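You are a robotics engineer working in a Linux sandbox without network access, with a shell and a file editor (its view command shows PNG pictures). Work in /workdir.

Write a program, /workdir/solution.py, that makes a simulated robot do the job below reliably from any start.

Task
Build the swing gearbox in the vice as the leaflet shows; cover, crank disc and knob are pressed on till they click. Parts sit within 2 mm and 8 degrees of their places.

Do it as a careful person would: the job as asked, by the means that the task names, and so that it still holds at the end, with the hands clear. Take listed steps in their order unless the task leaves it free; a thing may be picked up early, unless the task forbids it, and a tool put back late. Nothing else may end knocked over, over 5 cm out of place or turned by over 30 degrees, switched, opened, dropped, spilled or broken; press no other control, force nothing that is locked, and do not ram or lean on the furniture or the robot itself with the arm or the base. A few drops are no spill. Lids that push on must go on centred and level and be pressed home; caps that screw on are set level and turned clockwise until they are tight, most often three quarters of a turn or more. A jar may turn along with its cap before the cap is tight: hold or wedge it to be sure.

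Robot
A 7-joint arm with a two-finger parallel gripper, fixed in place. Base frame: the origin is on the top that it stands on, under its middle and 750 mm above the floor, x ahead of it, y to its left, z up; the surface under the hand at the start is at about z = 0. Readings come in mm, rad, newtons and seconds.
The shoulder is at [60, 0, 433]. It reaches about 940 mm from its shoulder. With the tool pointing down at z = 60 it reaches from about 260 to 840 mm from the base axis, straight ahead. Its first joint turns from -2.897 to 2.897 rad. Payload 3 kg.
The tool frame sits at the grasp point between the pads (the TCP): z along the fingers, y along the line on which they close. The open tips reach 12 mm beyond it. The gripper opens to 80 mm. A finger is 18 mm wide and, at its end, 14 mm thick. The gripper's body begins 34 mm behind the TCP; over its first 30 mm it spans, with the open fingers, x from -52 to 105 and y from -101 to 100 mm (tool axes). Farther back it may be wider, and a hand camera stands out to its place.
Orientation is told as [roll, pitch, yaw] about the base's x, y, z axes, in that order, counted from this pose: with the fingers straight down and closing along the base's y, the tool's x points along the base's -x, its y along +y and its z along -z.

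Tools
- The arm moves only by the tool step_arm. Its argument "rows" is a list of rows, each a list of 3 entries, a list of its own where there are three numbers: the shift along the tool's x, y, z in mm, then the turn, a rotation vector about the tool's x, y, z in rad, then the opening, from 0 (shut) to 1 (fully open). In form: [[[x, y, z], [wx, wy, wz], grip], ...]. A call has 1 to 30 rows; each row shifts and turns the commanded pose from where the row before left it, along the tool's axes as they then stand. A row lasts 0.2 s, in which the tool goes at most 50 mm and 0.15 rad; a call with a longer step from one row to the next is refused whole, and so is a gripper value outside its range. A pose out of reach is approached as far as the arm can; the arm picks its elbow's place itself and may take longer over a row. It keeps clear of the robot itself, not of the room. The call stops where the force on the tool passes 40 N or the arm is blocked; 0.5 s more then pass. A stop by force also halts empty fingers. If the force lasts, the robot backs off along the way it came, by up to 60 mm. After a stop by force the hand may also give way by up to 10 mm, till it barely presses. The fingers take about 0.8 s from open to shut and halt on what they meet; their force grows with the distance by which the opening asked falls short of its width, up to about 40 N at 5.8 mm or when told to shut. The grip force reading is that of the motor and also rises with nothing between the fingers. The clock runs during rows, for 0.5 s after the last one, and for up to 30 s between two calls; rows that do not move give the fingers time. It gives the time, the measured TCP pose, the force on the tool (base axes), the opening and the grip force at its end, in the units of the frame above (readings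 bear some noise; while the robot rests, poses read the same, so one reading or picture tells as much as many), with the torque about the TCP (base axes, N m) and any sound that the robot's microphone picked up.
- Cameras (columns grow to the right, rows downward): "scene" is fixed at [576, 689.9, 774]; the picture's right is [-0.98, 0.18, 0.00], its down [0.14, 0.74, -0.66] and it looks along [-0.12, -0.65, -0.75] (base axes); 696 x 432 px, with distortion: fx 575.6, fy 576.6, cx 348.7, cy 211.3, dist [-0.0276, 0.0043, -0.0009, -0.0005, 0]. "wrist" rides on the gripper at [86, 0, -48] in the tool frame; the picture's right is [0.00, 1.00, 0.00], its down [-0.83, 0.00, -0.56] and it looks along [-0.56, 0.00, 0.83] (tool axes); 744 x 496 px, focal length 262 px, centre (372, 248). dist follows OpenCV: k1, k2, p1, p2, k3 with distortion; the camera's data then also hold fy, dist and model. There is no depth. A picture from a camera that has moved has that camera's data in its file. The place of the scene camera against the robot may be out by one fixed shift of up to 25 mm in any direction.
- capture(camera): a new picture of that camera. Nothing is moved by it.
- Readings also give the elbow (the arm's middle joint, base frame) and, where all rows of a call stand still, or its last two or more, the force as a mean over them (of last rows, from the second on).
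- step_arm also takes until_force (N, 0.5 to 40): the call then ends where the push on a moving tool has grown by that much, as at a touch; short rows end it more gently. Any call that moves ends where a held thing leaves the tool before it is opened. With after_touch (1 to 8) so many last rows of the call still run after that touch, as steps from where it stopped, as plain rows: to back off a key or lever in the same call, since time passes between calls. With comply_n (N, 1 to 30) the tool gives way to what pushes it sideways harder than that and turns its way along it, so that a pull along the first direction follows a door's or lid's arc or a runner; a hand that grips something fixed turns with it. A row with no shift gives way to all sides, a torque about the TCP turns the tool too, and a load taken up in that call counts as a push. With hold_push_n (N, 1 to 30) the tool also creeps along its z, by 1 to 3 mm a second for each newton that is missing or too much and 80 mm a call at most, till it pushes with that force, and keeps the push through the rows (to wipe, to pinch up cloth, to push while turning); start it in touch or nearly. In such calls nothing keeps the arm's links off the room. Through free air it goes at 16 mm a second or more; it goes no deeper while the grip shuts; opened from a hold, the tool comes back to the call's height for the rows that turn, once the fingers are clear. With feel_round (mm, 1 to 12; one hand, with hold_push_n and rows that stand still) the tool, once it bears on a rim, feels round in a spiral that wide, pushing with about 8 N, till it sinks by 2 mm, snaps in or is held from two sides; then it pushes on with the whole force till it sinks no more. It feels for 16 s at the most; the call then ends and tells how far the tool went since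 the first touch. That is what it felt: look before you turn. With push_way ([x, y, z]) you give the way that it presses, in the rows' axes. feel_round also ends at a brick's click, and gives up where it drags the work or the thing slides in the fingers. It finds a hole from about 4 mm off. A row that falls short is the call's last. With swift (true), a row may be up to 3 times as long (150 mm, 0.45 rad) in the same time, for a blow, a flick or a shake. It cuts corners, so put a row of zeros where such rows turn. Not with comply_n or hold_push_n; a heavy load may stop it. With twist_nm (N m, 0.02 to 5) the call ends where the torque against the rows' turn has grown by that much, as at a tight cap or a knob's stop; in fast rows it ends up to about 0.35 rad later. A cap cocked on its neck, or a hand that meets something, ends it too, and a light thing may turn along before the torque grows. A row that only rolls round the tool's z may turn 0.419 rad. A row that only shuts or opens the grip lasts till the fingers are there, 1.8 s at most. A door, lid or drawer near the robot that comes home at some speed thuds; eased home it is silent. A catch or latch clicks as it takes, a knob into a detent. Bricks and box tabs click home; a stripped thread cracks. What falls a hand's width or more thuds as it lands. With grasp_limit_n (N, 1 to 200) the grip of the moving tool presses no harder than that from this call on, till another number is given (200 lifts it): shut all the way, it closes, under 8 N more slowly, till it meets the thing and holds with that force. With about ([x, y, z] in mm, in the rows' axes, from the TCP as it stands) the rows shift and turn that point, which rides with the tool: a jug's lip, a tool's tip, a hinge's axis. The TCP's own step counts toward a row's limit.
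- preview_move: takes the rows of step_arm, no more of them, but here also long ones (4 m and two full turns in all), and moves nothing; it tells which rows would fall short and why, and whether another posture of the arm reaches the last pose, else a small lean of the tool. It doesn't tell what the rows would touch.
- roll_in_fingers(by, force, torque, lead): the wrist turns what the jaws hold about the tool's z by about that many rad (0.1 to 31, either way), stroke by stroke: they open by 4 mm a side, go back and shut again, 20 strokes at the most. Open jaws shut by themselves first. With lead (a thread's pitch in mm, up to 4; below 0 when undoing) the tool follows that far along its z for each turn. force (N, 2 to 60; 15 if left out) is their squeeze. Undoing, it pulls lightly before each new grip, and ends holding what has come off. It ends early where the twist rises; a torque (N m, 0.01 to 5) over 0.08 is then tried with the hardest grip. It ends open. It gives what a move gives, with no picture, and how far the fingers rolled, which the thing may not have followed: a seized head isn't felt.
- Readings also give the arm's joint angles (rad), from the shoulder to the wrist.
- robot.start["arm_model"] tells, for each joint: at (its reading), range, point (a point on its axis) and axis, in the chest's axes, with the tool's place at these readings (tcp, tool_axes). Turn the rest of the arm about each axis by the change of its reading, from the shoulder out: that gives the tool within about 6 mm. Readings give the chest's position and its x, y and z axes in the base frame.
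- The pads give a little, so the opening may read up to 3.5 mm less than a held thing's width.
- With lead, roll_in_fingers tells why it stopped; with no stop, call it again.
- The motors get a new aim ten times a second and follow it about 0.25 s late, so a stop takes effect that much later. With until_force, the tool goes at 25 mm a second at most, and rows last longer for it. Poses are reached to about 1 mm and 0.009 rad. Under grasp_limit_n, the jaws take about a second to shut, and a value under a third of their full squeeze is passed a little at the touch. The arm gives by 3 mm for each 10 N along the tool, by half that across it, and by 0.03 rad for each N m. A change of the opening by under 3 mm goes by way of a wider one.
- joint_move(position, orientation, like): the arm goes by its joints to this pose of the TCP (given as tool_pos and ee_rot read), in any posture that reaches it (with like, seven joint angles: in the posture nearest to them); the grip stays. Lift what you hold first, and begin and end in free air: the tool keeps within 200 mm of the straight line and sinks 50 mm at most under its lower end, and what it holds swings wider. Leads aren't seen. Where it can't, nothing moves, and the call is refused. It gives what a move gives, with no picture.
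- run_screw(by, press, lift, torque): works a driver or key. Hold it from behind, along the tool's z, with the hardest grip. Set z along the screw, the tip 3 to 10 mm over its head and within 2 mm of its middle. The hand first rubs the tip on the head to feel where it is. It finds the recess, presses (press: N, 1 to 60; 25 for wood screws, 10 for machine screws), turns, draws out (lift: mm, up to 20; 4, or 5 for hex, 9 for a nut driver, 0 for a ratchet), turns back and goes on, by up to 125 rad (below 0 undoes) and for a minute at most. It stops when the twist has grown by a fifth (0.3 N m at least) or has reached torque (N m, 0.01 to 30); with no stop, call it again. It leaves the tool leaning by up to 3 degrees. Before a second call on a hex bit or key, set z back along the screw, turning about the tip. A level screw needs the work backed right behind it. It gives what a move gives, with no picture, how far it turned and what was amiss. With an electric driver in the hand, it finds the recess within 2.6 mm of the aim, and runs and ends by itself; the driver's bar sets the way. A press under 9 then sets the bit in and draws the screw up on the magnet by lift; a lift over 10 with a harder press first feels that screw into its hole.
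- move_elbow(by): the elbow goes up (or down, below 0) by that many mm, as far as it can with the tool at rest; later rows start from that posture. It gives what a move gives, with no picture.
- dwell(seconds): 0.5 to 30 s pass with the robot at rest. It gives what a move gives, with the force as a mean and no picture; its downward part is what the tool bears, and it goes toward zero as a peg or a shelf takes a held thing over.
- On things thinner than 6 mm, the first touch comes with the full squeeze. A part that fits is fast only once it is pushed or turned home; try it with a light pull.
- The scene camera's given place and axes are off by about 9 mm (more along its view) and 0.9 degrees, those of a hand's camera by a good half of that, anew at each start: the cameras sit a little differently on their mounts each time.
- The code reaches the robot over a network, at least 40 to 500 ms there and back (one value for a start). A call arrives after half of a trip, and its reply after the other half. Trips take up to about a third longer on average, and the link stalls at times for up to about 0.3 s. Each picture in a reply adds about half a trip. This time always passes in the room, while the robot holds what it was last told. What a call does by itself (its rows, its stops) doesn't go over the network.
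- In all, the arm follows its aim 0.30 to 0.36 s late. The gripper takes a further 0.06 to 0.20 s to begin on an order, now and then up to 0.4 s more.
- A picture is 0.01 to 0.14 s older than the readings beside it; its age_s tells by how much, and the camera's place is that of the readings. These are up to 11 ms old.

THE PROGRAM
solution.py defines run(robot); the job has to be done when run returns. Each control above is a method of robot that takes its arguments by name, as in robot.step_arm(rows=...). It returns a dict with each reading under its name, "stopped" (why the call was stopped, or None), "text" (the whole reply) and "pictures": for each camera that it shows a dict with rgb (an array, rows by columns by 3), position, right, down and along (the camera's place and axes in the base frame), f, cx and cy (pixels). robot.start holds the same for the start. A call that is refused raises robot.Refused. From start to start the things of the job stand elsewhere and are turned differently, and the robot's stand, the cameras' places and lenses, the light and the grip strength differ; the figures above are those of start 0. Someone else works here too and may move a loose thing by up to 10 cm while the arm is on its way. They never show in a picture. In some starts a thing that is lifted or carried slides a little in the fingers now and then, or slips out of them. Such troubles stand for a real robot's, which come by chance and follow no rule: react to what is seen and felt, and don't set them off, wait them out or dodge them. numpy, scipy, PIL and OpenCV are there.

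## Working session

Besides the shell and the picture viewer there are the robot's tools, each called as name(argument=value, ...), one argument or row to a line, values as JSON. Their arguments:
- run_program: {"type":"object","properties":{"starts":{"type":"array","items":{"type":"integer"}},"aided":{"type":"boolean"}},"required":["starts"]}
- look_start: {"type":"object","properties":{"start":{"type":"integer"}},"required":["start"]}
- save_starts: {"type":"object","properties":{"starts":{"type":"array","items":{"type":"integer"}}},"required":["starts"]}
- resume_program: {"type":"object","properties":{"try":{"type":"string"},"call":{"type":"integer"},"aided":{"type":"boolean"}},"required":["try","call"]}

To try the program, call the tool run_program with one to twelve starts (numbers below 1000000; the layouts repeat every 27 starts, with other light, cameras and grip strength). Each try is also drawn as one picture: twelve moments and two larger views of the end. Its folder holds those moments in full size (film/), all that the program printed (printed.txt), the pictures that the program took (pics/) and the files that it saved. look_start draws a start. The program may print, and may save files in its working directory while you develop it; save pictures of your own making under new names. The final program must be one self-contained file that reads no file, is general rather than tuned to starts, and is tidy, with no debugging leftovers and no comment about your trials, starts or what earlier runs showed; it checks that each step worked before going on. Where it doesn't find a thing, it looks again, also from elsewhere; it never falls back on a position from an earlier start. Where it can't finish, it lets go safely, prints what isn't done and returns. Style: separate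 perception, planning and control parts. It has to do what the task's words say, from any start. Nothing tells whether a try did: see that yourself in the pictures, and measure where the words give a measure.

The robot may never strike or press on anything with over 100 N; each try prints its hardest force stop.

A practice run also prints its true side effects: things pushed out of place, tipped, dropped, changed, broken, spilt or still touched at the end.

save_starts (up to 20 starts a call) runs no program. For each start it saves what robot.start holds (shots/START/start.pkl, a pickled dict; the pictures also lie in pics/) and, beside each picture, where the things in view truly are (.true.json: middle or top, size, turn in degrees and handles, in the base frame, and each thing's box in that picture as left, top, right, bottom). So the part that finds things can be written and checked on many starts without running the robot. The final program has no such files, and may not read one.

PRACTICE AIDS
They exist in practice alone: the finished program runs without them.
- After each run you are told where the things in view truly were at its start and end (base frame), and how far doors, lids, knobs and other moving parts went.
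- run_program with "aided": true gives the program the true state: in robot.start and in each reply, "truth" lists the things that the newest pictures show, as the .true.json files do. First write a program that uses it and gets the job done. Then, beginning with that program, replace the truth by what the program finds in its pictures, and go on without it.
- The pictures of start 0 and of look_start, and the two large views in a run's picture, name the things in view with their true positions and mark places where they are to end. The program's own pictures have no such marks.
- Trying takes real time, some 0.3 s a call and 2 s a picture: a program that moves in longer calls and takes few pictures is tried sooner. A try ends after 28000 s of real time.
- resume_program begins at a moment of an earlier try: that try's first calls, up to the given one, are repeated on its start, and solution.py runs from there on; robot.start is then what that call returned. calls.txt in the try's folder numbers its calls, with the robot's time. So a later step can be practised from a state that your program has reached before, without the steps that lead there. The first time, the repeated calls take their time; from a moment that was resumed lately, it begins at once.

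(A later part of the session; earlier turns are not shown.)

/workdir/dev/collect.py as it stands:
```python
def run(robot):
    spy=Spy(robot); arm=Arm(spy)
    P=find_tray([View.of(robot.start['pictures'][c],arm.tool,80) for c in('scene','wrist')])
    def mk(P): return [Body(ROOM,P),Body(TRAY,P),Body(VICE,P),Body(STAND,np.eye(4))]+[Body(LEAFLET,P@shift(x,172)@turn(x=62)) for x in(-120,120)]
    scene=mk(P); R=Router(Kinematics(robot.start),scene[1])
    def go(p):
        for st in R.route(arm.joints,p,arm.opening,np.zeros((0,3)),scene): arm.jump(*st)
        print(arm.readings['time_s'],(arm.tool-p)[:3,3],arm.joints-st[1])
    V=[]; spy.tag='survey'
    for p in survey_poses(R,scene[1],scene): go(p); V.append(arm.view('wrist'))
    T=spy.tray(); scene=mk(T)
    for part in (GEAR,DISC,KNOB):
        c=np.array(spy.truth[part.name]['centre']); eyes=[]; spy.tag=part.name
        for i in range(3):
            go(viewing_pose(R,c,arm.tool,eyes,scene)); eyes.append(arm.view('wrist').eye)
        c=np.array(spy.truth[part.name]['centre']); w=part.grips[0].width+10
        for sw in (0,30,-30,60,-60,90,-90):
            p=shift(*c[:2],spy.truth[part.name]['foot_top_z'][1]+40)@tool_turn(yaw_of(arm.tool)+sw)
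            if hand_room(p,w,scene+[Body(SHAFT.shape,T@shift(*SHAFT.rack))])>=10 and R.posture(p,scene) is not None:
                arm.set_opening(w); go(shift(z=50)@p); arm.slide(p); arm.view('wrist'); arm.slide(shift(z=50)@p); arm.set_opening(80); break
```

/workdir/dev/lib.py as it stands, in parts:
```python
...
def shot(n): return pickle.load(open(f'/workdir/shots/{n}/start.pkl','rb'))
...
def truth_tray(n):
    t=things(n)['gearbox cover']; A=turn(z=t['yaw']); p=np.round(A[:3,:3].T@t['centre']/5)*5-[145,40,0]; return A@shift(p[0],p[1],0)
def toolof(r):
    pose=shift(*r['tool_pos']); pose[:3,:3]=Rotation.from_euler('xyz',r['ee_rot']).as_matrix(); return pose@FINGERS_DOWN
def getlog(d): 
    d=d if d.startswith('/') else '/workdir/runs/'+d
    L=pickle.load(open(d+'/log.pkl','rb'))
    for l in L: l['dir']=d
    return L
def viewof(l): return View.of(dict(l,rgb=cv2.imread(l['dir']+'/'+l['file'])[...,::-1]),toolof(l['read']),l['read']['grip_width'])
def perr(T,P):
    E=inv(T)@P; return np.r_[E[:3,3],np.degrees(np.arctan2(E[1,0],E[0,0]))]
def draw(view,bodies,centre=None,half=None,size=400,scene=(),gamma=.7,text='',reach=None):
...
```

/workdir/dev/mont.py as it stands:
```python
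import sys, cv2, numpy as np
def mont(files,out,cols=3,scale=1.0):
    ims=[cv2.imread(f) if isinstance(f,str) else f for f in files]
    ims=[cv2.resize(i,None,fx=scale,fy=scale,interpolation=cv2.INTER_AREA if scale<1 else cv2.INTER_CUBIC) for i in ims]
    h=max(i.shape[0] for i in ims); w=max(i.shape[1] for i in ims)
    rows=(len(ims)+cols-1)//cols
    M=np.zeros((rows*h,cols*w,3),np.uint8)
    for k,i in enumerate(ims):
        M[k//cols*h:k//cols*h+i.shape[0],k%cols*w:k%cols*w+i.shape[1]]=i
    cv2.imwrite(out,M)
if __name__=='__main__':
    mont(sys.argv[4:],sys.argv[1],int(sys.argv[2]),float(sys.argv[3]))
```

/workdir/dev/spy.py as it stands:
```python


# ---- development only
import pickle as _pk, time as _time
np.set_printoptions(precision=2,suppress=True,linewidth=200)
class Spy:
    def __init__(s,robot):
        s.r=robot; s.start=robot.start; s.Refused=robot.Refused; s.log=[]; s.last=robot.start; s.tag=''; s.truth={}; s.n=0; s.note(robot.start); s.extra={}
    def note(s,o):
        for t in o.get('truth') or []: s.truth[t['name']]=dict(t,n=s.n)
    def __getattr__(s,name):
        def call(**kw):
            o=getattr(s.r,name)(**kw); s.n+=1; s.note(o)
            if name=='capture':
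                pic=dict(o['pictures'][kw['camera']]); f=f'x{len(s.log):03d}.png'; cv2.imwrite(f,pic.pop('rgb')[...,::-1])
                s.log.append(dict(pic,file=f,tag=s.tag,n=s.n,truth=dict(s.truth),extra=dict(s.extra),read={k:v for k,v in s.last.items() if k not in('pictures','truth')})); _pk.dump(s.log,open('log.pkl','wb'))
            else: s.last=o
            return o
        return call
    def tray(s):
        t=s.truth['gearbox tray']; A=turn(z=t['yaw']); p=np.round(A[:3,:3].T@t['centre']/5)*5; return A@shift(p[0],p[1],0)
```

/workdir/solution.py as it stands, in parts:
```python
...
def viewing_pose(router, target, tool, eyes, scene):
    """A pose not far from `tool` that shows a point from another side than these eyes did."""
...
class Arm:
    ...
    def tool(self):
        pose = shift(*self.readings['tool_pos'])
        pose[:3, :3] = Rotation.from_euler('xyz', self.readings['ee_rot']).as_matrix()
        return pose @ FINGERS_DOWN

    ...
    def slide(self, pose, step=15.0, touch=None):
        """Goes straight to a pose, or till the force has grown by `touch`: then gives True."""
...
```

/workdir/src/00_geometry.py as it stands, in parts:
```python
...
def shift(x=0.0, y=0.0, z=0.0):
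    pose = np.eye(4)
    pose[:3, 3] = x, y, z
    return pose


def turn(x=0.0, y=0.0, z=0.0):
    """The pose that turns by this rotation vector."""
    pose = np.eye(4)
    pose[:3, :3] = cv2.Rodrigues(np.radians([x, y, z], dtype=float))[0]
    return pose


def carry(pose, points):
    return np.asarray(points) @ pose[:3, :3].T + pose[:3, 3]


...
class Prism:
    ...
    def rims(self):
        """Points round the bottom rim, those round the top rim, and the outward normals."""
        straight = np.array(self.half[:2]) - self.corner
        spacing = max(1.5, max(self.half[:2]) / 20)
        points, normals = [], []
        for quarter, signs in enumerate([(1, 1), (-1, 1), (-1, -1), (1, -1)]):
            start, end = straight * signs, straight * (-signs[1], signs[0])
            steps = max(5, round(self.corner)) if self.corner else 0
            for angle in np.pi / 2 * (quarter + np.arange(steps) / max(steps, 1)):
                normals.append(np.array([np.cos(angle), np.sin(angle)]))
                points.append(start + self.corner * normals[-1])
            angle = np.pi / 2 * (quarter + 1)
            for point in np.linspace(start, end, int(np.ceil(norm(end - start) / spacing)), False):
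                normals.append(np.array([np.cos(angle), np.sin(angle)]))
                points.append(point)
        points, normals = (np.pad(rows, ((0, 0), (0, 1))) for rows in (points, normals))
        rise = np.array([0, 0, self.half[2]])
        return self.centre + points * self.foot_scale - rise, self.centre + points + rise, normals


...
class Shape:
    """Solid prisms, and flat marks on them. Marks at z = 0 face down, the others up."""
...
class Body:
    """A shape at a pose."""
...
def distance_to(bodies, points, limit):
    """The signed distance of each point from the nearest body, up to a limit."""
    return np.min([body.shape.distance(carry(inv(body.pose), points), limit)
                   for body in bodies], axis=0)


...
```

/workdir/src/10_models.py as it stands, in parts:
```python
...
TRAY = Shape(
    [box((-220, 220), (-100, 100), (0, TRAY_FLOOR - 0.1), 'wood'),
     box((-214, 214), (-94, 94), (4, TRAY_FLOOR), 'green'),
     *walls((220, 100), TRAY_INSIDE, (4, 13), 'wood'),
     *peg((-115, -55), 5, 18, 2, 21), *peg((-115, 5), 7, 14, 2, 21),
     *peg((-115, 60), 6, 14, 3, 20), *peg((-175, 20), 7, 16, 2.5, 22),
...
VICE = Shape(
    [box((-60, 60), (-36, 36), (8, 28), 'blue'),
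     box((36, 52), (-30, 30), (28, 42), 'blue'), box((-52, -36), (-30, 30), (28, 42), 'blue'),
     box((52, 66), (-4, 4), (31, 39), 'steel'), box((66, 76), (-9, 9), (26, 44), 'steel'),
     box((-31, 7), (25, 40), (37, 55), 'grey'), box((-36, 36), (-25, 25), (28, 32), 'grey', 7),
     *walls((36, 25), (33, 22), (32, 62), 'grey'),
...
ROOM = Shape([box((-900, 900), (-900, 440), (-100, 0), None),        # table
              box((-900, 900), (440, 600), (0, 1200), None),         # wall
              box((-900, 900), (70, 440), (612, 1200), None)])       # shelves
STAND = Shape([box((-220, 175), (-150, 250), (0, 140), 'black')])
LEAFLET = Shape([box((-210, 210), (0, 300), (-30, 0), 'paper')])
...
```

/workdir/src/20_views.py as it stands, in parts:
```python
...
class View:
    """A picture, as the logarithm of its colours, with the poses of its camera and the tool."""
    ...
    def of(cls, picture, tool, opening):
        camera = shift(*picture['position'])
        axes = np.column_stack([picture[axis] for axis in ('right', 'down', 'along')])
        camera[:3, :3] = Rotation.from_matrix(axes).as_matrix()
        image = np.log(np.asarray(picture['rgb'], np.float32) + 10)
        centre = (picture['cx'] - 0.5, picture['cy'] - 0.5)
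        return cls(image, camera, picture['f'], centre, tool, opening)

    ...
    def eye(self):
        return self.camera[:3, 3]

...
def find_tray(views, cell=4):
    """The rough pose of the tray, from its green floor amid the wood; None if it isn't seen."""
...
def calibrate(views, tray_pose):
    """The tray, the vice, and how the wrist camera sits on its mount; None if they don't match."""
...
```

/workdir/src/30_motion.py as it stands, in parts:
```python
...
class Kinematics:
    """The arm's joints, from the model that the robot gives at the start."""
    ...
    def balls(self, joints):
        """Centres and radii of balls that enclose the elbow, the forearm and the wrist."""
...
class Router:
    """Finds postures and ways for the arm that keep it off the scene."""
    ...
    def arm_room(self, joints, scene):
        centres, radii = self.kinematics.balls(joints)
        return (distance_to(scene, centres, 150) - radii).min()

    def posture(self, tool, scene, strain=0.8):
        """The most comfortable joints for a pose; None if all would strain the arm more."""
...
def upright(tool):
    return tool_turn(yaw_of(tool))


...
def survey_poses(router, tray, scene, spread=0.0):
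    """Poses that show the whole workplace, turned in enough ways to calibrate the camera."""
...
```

run_program(
  starts=[1,2,9,19],
  aided=true,
)

```text
start 1: the program ran to its end; ended at 60 s after 47 calls; force stops 0; side effects: none; picture: runs/016_start1/film.png
truly, at the start (base frame, mm): thrust washer middle [385.0, 160.0, 20.0], turned 0.0 degrees; crank gear middle [579.0, 79.0, 21.0], turned 89.0 degrees; clutch shaft middle [385.0, 220.0, 42.0], turned 0.0 degrees; worm wheel middle [325.0, 235.0, 20.0], turned 0.0 degrees; clutch spring middle [385.0, 275.0, 20.0], turned 0.0 degrees; gearbox cover middle [645.0, 255.0, 21.0], turned 0.0 degrees; crank disc middle [708.0, 265.0, 19.0], turned -140.0 degrees; pull knob middle [700.0, 160.0, 19.0], turned 167.0 degrees; gearbox housing middle [508.0, 215.0, 35.0], turned 0.0 degrees; gearbox tray middle [500.0, 215.0, 11.0], turned 0.0 degrees; gearbox leaflet middle [598.0, 478.0, 133.0], turned 1.0 degrees
truly, at the end (base frame, mm): thrust washer middle [385.0, 160.0, 20.0], turned 0.0 degrees; crank gear middle [579.0, 79.0, 21.0], turned 89.0 degrees; clutch shaft middle [385.0, 220.0, 42.0], turned 0.0 degrees; worm wheel middle [325.0, 235.0, 20.0], turned 0.0 degrees; clutch spring middle [385.0, 275.0, 20.0], turned 0.0 degrees; gearbox cover middle [645.0, 255.0, 21.0], turned 0.0 degrees; crank disc middle [708.0, 265.0, 19.0], turned -140.0 degrees; pull knob middle [700.0, 160.0, 19.0], turned 167.0 degrees; gearbox housing middle [508.0, 215.0, 35.0], turned 0.0 degrees; gearbox tray middle [500.0, 215.0, 11.0], turned 0.0 degrees; blue work shorts middle [955.0, 290.0, 29.0], its own corners (two of the hem, then the upper outer ends) [[1001.0, 256.0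, 2.0], [990.0, 352.0, 1.0], [996.0, 358.0, 35.0], [1042.0, 291.0, 1.0]], the middle of its top edge [944.0, 379.0, 55.0], 24% lying open; gearbox leaflet middle [598.0, 478.0, 133.0], turned 1.0 degrees
5.8 [-0.11  0.11 -0.15] [-0.    0.    0.   -0.   -0.01  0.    0.01]
8.3 [-0.6  -0.01 -0.12] [-0.03  0.    0.03  0.   -0.05 -0.    0.04]
11.3 [ 0.11 -0.39 -0.25] [-0.02  0.    0.01  0.   -0.01  0.    0.01]
14.2 [ 0.2   0.15 -0.14] [-0.02  0.    0.02  0.   -0.   -0.   -0.  ]
16.8 [ 0.21 -0.02 -0.51] [ 0.04 -0.01 -0.04  0.    0.04 -0.   -0.03]
18.9 [-0.22  0.3  -0.2 ] [ 0.01 -0.   -0.01  0.    0.02 -0.   -0.02]
20.5 [-0.16  0.08 -0.4 ] [ 0.01  0.   -0.    0.    0.02 -0.   -0.02]
22.7 [ 0.21  0.18 -0.4 ] [ 0.02  0.   -0.02 -0.    0.03  0.   -0.02]
26.4 [-0.4  0.3 -0.2] [ 0.03  0.   -0.03  0.    0.04 -0.   -0.03]
33.1 [-0.07  0.23 -0.  ] [ 0.01  0.   -0.01 -0.    0.01  0.   -0.01]
34.8 [-0.08  0.12 -0.1 ] [ 0.01  0.   -0.01 -0.    0.02  0.   -0.01]
36.8 [-0.38 -0.41 -0.7 ] [ 0.01  0.   -0.02  0.    0.03 -0.   -0.01]
40.6 [ 0.1 -0.2  0.5] [ 0.02 -0.   -0.02  0.    0.03 -0.   -0.01]
46.9 [-0.2  0.9 -0.1] [ 0.02 -0.   -0.02  0.    0.03 -0.   -0.02]
48.8 [-0.19 -0.22 -0.4 ] [ 0.03  0.   -0.03  0.    0.05 -0.   -0.03]
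51.4 [-0.39  0.12 -0.1 ] [ 0.02 -0.   -0.02  0.    0.03 -0.   -0.01]
55.1 [-0.2 -0.3 -0.1] [ 0.03 -0.   -0.03  0.    0.03 -0.   -0.02]

start 2: the program ran to its end; ended at 67 s after 40 calls; force stops 0; side effects: none; picture: runs/016_start2/film.png
truly, at the start (base frame, mm): thrust washer middle [583.0, 286.0, 20.0], turned -135.0 degrees; crank gear middle [658.0, 382.0, 27.0], turned 56.0 degrees; clutch shaft middle [626.0, 244.0, 42.0], turned -135.0 degrees; worm wheel middle [679.0, 276.0, 20.0], turned -135.0 degrees; clutch spring middle [665.0, 205.0, 20.0], turned -135.0 degrees; gearbox cover middle [467.0, 35.0, 21.0], turned -135.0 degrees; crank disc middle [332.0, 17.0, 8.0], turned 170.0 degrees; pull knob middle [562.0, 109.0, 19.0], turned -127.0 degrees; gearbox housing middle [535.0, 160.0, 35.0], turned -135.0 degrees; gearbox tray middle [541.0, 166.0, 11.0], turned -135.0 degrees
truly, at the end (base frame, mm): thrust washer middle [583.0, 286.0, 20.0], turned -135.0 degrees; crank gear middle [658.0, 382.0, 27.0], turned 56.0 degrees; clutch shaft middle [626.0, 244.0, 42.0], turned -135.0 degrees; worm wheel middle [679.0, 276.0, 20.0], turned -135.0 degrees; clutch spring middle [665.0, 205.0, 20.0], turned -135.0 degrees; gearbox cover middle [467.0, 35.0, 21.0], turned -135.0 degrees; crank disc middle [332.0, 17.0, 8.0], turned 170.0 degrees; pull knob middle [528.0, 72.0, 19.0], turned -130.0 degrees; gearbox housing middle [535.0, 160.0, 35.0], turned -135.0 degrees; gearbox tray middle [541.0, 166.0, 11.0], turned -135.0 degrees; gearbox leaflet middle [698.0, -90.0, 133.0], turned -135.0 degrees; blue work shorts middle [272.0, -209.0, 29.0], its own corners (two of the hem, then the upper outer ends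) [[216.0, -217.0, 2.0], [291.0, -278.0, 1.0], [291.0, -285.0, 35.0], [211.0, -271.0, 1.0]], the middle of its top edge [343.0, -263.0, 55.0], 24% lying open
5.0 [ 0.27 -0.3  -0.11] [-0.01  0.    0.01  0.   -0.01 -0.01  0.01]
7.2 [ 0.12  0.38 -0.04] [ 0.01  0.   -0.01  0.    0.   -0.   -0.  ]
9.8 [ 0.32 -0.04  0.35] [ 0.    0.   -0.   -0.    0.    0.01 -0.  ]
13.2 [ 0.22  0.2  -0.02] [ 0.01  0.   -0.01 -0.    0.02  0.   -0.02]
16.2 [ 0.14  0.18 -0.15] [-0.    0.    0.01 -0.    0.   -0.   -0.  ]
24.2 [-0.12 -0.02 -0.  ] [-0.03  0.    0.03 -0.   -0.04  0.01  0.03]
26.3 [-0.11  0.33  0.1 ] [-0.04  0.01  0.06 -0.01 -0.07  0.01  0.04]
28.3 [ 0.13 -0.29  0.1 ] [-0.04  0.    0.04  0.   -0.06 -0.    0.04]
31.9 [ 0.  -0.5 -0.3] [-0.02  0.    0.03 -0.   -0.03  0.    0.01]
41.6 [-0.57 -0.24  0.4 ] [-0.05 -0.02  0.04 -0.   -0.03  0.02  0.01]
45.1 [ 0.01 -0.36  0.3 ] [ 0.    0.   -0.01  0.01  0.04 -0.01 -0.04]
48.9 [ 0.22  0.44 -0.5 ] [ 0.02  0.01 -0.07 -0.   -0.2  -0.01  0.15]
51.4 [-0.06  0.21  0.1 ] [-0.03 -0.01  0.02  0.   -0.05 -0.01  0.03]
53.9 [0.18 0.43 0.1 ] [-0.02 -0.    0.02 -0.   -0.03 -0.01  0.02]
57.5 [-0.03  0.46 -0.4 ] [ 0.02  0.01 -0.02 -0.    0.03  0.01 -0.02]
61.6 [0.1 0.2 0.2] [-0.05 -0.01  0.04  0.   -0.06 -0.01  0.04]

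start 9: the program ran to its end; ended at 73 s after 46 calls; force stops 0; side effects: none; picture: runs/016_start9/film.png
truly, at the start (base frame, mm): thrust washer middle [583.0, 286.0, 20.0], turned -135.0 degrees; crank gear middle [739.0, 262.0, 33.0], turned 162.0 degrees; clutch shaft middle [626.0, 244.0, 42.0], turned -135.0 degrees; worm wheel middle [679.0, 276.0, 20.0], turned -135.0 degrees; clutch spring middle [665.0, 205.0, 20.0], turned -135.0 degrees; gearbox cover middle [467.0, 35.0, 21.0], turned -135.0 degrees; crank disc middle [648.0, 117.0, 13.0], turned -162.0 degrees; pull knob middle [519.0, 317.0, 11.0], turned 176.0 degrees; gearbox housing middle [535.0, 160.0, 35.0], turned -135.0 degrees; gearbox leaflet middle [681.0, -84.0, 133.0], turned -130.0 degrees; gearbox tray middle [541.0, 166.0, 11.0], turned -135.0 degrees; blue work shorts middle [272.0, -209.0, 29.0], its own corners (two of the hem, then the upper outer ends) [[216.0, -217.0, 2.0], [291.0, -278.0, 1.0], [291.0, -285.0, 35.0], [211.0, -271.0, 1.0]], the middle of its top edge [343.0, -264.0, 55.0], 24% lying open
truly, at the end (base frame, mm): thrust washer middle [583.0, 286.0, 20.0], turned -135.0 degrees; crank gear middle [739.0, 262.0, 33.0], turned 162.0 degrees; clutch shaft middle [626.0, 244.0, 42.0], turned -135.0 degrees; worm wheel middle [679.0, 276.0, 20.0], turned -135.0 degrees; clutch spring middle [665.0, 205.0, 20.0], turned -135.0 degrees; crank disc middle [648.0, 117.0, 13.0], turned -162.0 degrees; pull knob middle [519.0, 317.0, 11.0], turned 176.0 degrees; gearbox housing middle [535.0, 160.0, 35.0], turned -135.0 degrees; gearbox tray middle [541.0, 166.0, 11.0], turned -135.0 degrees; gearbox leaflet middle [681.0, -84.0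, 133.0], turned -130.0 degrees
3.7 [-0.03  0.4   0.39] [-0.02  0.    0.02 -0.   -0.01  0.    0.  ]
6.2 [0.22 0.18 0.06] [-0.02  0.    0.02 -0.   -0.01  0.    0.  ]
9.1 [ 0.42 -0.34 -0.35] [ 0.02  0.   -0.02  0.    0.01 -0.01 -0.01]
12.8 [ 0.42 -0.   -0.32] [ 0.03  0.   -0.02 -0.    0.03  0.   -0.02]
16.2 [-0.06 -0.12  0.15] [-0.02 -0.    0.02  0.   -0.01 -0.01 -0.  ]
18.8 [ 0.37 -0.36 -0.  ] [-0.    0.    0.   -0.    0.01  0.   -0.  ]
21.5 [-0.14 -0.1   0.2 ] [ 0.    0.   -0.01 -0.    0.01  0.    0.  ]
29.5 [0.   0.17 0.4 ] [-0.01  0.    0.01 -0.01 -0.02  0.01  0.01]
33.4 [-0.3  0.3  0. ] [-0.02 -0.    0.02  0.01 -0.03 -0.01  0.02]
41.3 [ 0.2  -0.25  0.1 ] [-0.06 -0.01  0.06  0.01 -0.06 -0.02  0.03]
43.6 [-0.08  0.24  0.3 ] [ 0.03  0.   -0.02 -0.    0.03 -0.   -0.02]
46.0 [-0.44 -0.21  0.4 ] [-0.06 -0.01  0.05  0.01 -0.07 -0.02  0.05]
50.2 [ 0.1 -0.4  0.2] [ 0. -0. -0.  0.  0. -0. -0.]
58.2 [-0.26  0.78  0.  ] [ 0.   -0.   -0.   -0.    0.01 -0.   -0.  ]
60.5 [-0.36  0.15 -0.2 ] [-0.01  0.    0.01  0.   -0.02 -0.01  0.02]
63.2 [ 0.08  0.85 -0.1 ] [-0.04  0.    0.04 -0.   -0.05  0.    0.03]
67.3 [ 0.  -0.1  0.5] [ 0.   -0.   -0.    0.    0.01 -0.   -0.01]

start 19: the program crashed; ended at 0 s after 0 calls; force stops 0; side effects: none; picture: runs/016_start19/film.png
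truly, at the start (base frame, mm): thrust washer middle [335.0, 210.0, 20.0], turned 0.0 degrees; crank gear middle [443.0, 112.0, 21.0], turned -88.0 degrees; clutch shaft middle [335.0, 270.0, 42.0], turned 0.0 degrees; worm wheel middle [275.0, 285.0, 20.0], turned 0.0 degrees; clutch spring middle [335.0, 325.0, 20.0], turned 0.0 degrees; gearbox cover middle [595.0, 305.0, 21.0], turned 0.0 degrees; crank disc middle [690.0, 288.0, 8.0], turned 20.0 degrees; pull knob middle [419.0, 388.0, 11.0], turned -149.0 degrees
truly, at the end (base frame, mm): thrust washer middle [335.0, 210.0, 20.0], turned 0.0 degrees; crank gear middle [443.0, 112.0, 21.0], turned -88.0 degrees; clutch shaft middle [335.0, 270.0, 42.0], turned 0.0 degrees; worm wheel middle [275.0, 285.0, 20.0], turned 0.0 degrees; clutch spring middle [335.0, 325.0, 20.0], turned 0.0 degrees; gearbox cover middle [595.0, 305.0, 21.0], turned 0.0 degrees; crank disc middle [690.0, 288.0, 8.0], turned 20.0 degrees; pull knob middle [419.0, 388.0, 11.0], turned -149.0 degrees
Traceback (most recent call last):
  File "solution.py", line 812, in run
    for p in survey_poses(R,scene[1],scene): go(p); V.append(arm.view('wrist'))
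                                             ~~^^^
  File "solution.py", line 809, in go
    for st in R.route(arm.joints,p,arm.opening,np.zeros((0,3)),scene): arm.jump(*st)
              ~~~~~~~^^^^^^^^^^^^^^^^^^^^^^^^^^^^^^^^^^^^^^^^^^^^^^^^
  File "solution.py", line 662, in route
    raise Setback('there is no free way for the arm')
<run_path>.Setback: there is no free way for the arm
```

```bash
cd /workdir && cat > dev/t1.py <<'E'
from lib import *
for n in (19,22,14):
    s=shot(n); V=[View.of(s['pictures'][c],toolof(s),80) for c in('scene','wrist')]; P=find_tray(V)
    scene=[Body(ROOM,P),Body(TRAY,P),Body(VICE,P),Body(STAND,np.eye(4))]+[Body(LEAFLET,P@shift(x,172)@turn(x=62)) for x in(-120,120)]
    K=Kinematics(s); R=Router(K,scene[1]); q=np.array(s['joint angles']); c,r=K.balls(q); print(q,distance_to(scene,c,150)-r, carry(inv(P),toolof(s)[:3,3]))
    for p in [survey_poses(R,scene[1],scene)[0],shift(*R.hub,215)@upright(toolof(s))]:
        g=R.posture(p,scene,9); print(g,np.array([R.arm_room(x,scene) for x in np.linspace(q,g,20)]).round())
E
python dev/t1.py
cat > dev/t_cal.py <<'E'
from lib import *
for d in sys.argv[1:]:
    n=int(d.split('start')[1]); L=[l for l in getlog(os.path.abspath(d)) if l['tag']=='survey']; V=[viewof(l) for l in L]; T=truth_tray(n); t=time.time()
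    P=find_tray(V); r=calibrate(V,P)
    if r is None: print(n,'fail'); continue
    print(n,perr(T,P),perr(T,r[0].pose),perr(T,r[1].pose),r[2][:3,3],r[3],'%.1f'%(time.time()-t))
    pickle.dump((r[0].pose,r[1].pose,r[2]),open(d+'/cal.pkl','wb'))
E
python dev/t_cal.py runs/016_start{1,2,9}
```

```text
[ 0.72 -0.74  0.84  2.86  0.67  0.94  0.98] [ 88.    78.    78.    52.17 -19.08  56.91  88.    88.    88.    34.53  38.4   67.71  93.  ] [-368.6   59.   324. ]
[ 0.42  0.49  0.    2.24 -1.17  0.26 -1.34] [-19. -26. -31. -34. -36. -36. -34. -30. -24. -16.  -5.   7.  22.  38.  57.  76.  78.  78.  78.  78.]
[ 0.45  0.12  0.    2.59 -0.    0.43  0.45] [-19. -23. -25. -27. -27. -26. -24. -20. -15.  -8.  -0.  10.  21.  33.  40.  48.  59.  71.  78.  78.]
[ 0.49 -0.12 -0.63  2.5  -0.1   0.74 -0.06] [ 88.    78.    78.    37.27 -16.31  60.69  74.09  88.    88.    27.67  -7.56  -1.72  25.11] [-35.28  72.48 320.  ]
[-0.5   0.46  0.    2.3  -1.33  0.2  -1.3 ] [-16. -12.  -7.  -0.   7.  16.  25.  29.  34.  40.  48.  57.  67.  72.  72.  74.  76.  78.  78.  78.]
[-0.46  0.08  0.    2.66  0.    0.41 -0.46] [-16. -11.  -6.   1.   7.  10.  14.  18.  22.  27.  32.  37.  42.  45.  48.  51.  55.  59.  63.  68.]
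[ 0.5  -0.85  0.94  2.87  0.79  1.03  0.76] [88.   78.   78.   60.75 -6.44 63.2  88.   88.   88.   35.13 35.27 56.8  90.27] [-323.4   36.5  322.6]
[ 0.44  0.49  0.    2.24 -1.16  0.27 -1.33] [ -6. -19. -30. -39. -43. -46. -46. -43. -39. -31. -21.  -9.   7.  24.  44.  67.  78.  78.  78.  78.]
[0.47 0.12 0.   2.59 0.   0.43 0.47] [ -6. -11. -15. -17. -18. -18. -16. -13.  -8.  -2.   6.  16.  27.  39.  49.  56.  65.  76.  78.  78.]
1 [ 0.  1.  0. -1.] [ 0.31  2.47 -2.21 -1.69] [-0.34  3.11 -2.83 -0.87] [3.41 5.3  5.68] [0.49 0.46 0.32] 1.3
2 [-0.63  3.7   0.   -0.  ] [ 0.2   3.76 16.91  1.97] [-0.41  3.46 15.87  1.13] [-15.09  17.53  -5.96] [0.45 0.45 0.28] 3.6
9 [ 2.2   0.87  0.   -0.  ] [ 0.21  1.31 -1.22 -0.9 ] [ 0.82  1.88 -1.45 -0.75] [3.74 0.49 6.11] [0.52 0.48 0.32] 3.3
```

```bash
cd /workdir && cat > dev/t1.py <<'E'
from lib import *
d='016_start1'; V=[viewof(l) for l in getlog(d) if l['tag']=='survey']; P=find_tray(V)
f=Body(Shape(TRAY.solids + VICE.solids, TRAY.marks + VICE.marks, False), P)
mont([draw(v,[f],size=600,reach=16) for v in V],'v/a.png',3)
E
python dev/t1.py
```

```text
(no output)
```

View /workdir/v/a.png

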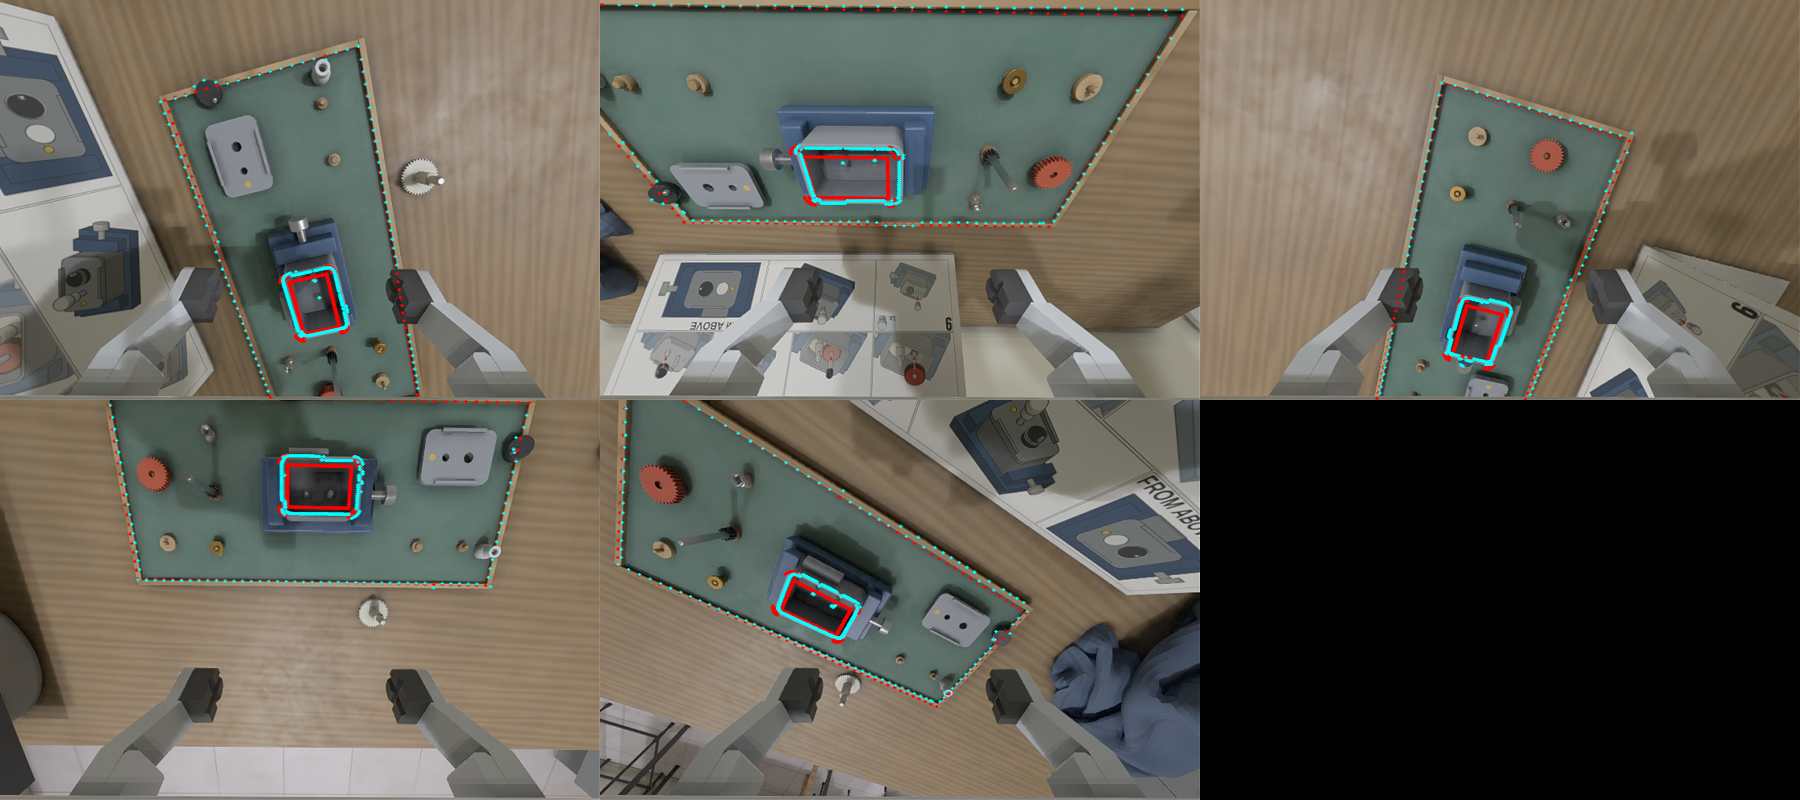

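```bash
cd /workdir && sed -i 's/                points.append(point)/                points.append(point + self.corner * normals[-1])/' src/00_geometry.py && python dev/t_cal.py runs/016_start{1,2,9}
python - <<'E'
s=open('dev/collect.py').read()
s=s.replace("        print(arm.readings['time_s'],(arm.tool-p)[:3,3],arm.joints-st[1])\n","")
s=s.replace("    V=[]; spy.tag","    w=R.hub-arm.tool[:2,3]; arm.slide(shift(*w*min(1,120/norm(w)),200-arm.tool[2,3])@arm.tool)\n    V=[]; spy.tag")
s=s.replace("            go(viewing_pose(","            c=np.array(spy.truth[part.name]['centre']); go(viewing_pose(")
open('dev/collect.py','w').write(s)
E
cat src/*.py dev/spy.py dev/collect.py > solution.py
```

```text
1 [ 0.  1.  0. -1.] [-0.59 -0.27  0.48  0.03] [-0.55 -0.02  0.5  -0.07] [-2.91 -0.38 -2.07] [0.97 0.98 0.82] 1.1
2 [-0.63  3.7   0.   -0.  ] [-0.16  0.93  4.48  0.06] [-0.03  0.68  4.88  0.14] [-0.84 -0.16  0.94] [0.79 0.83 0.69] 1.3
9 [ 2.2   0.87  0.   -0.  ] [ 0.57 -0.31  0.73  0.  ] [ 0.54 -0.2   0.83 -0.06] [-1.61 -6.03 -3.18] [0.96 0.96 0.78] 1.1
```

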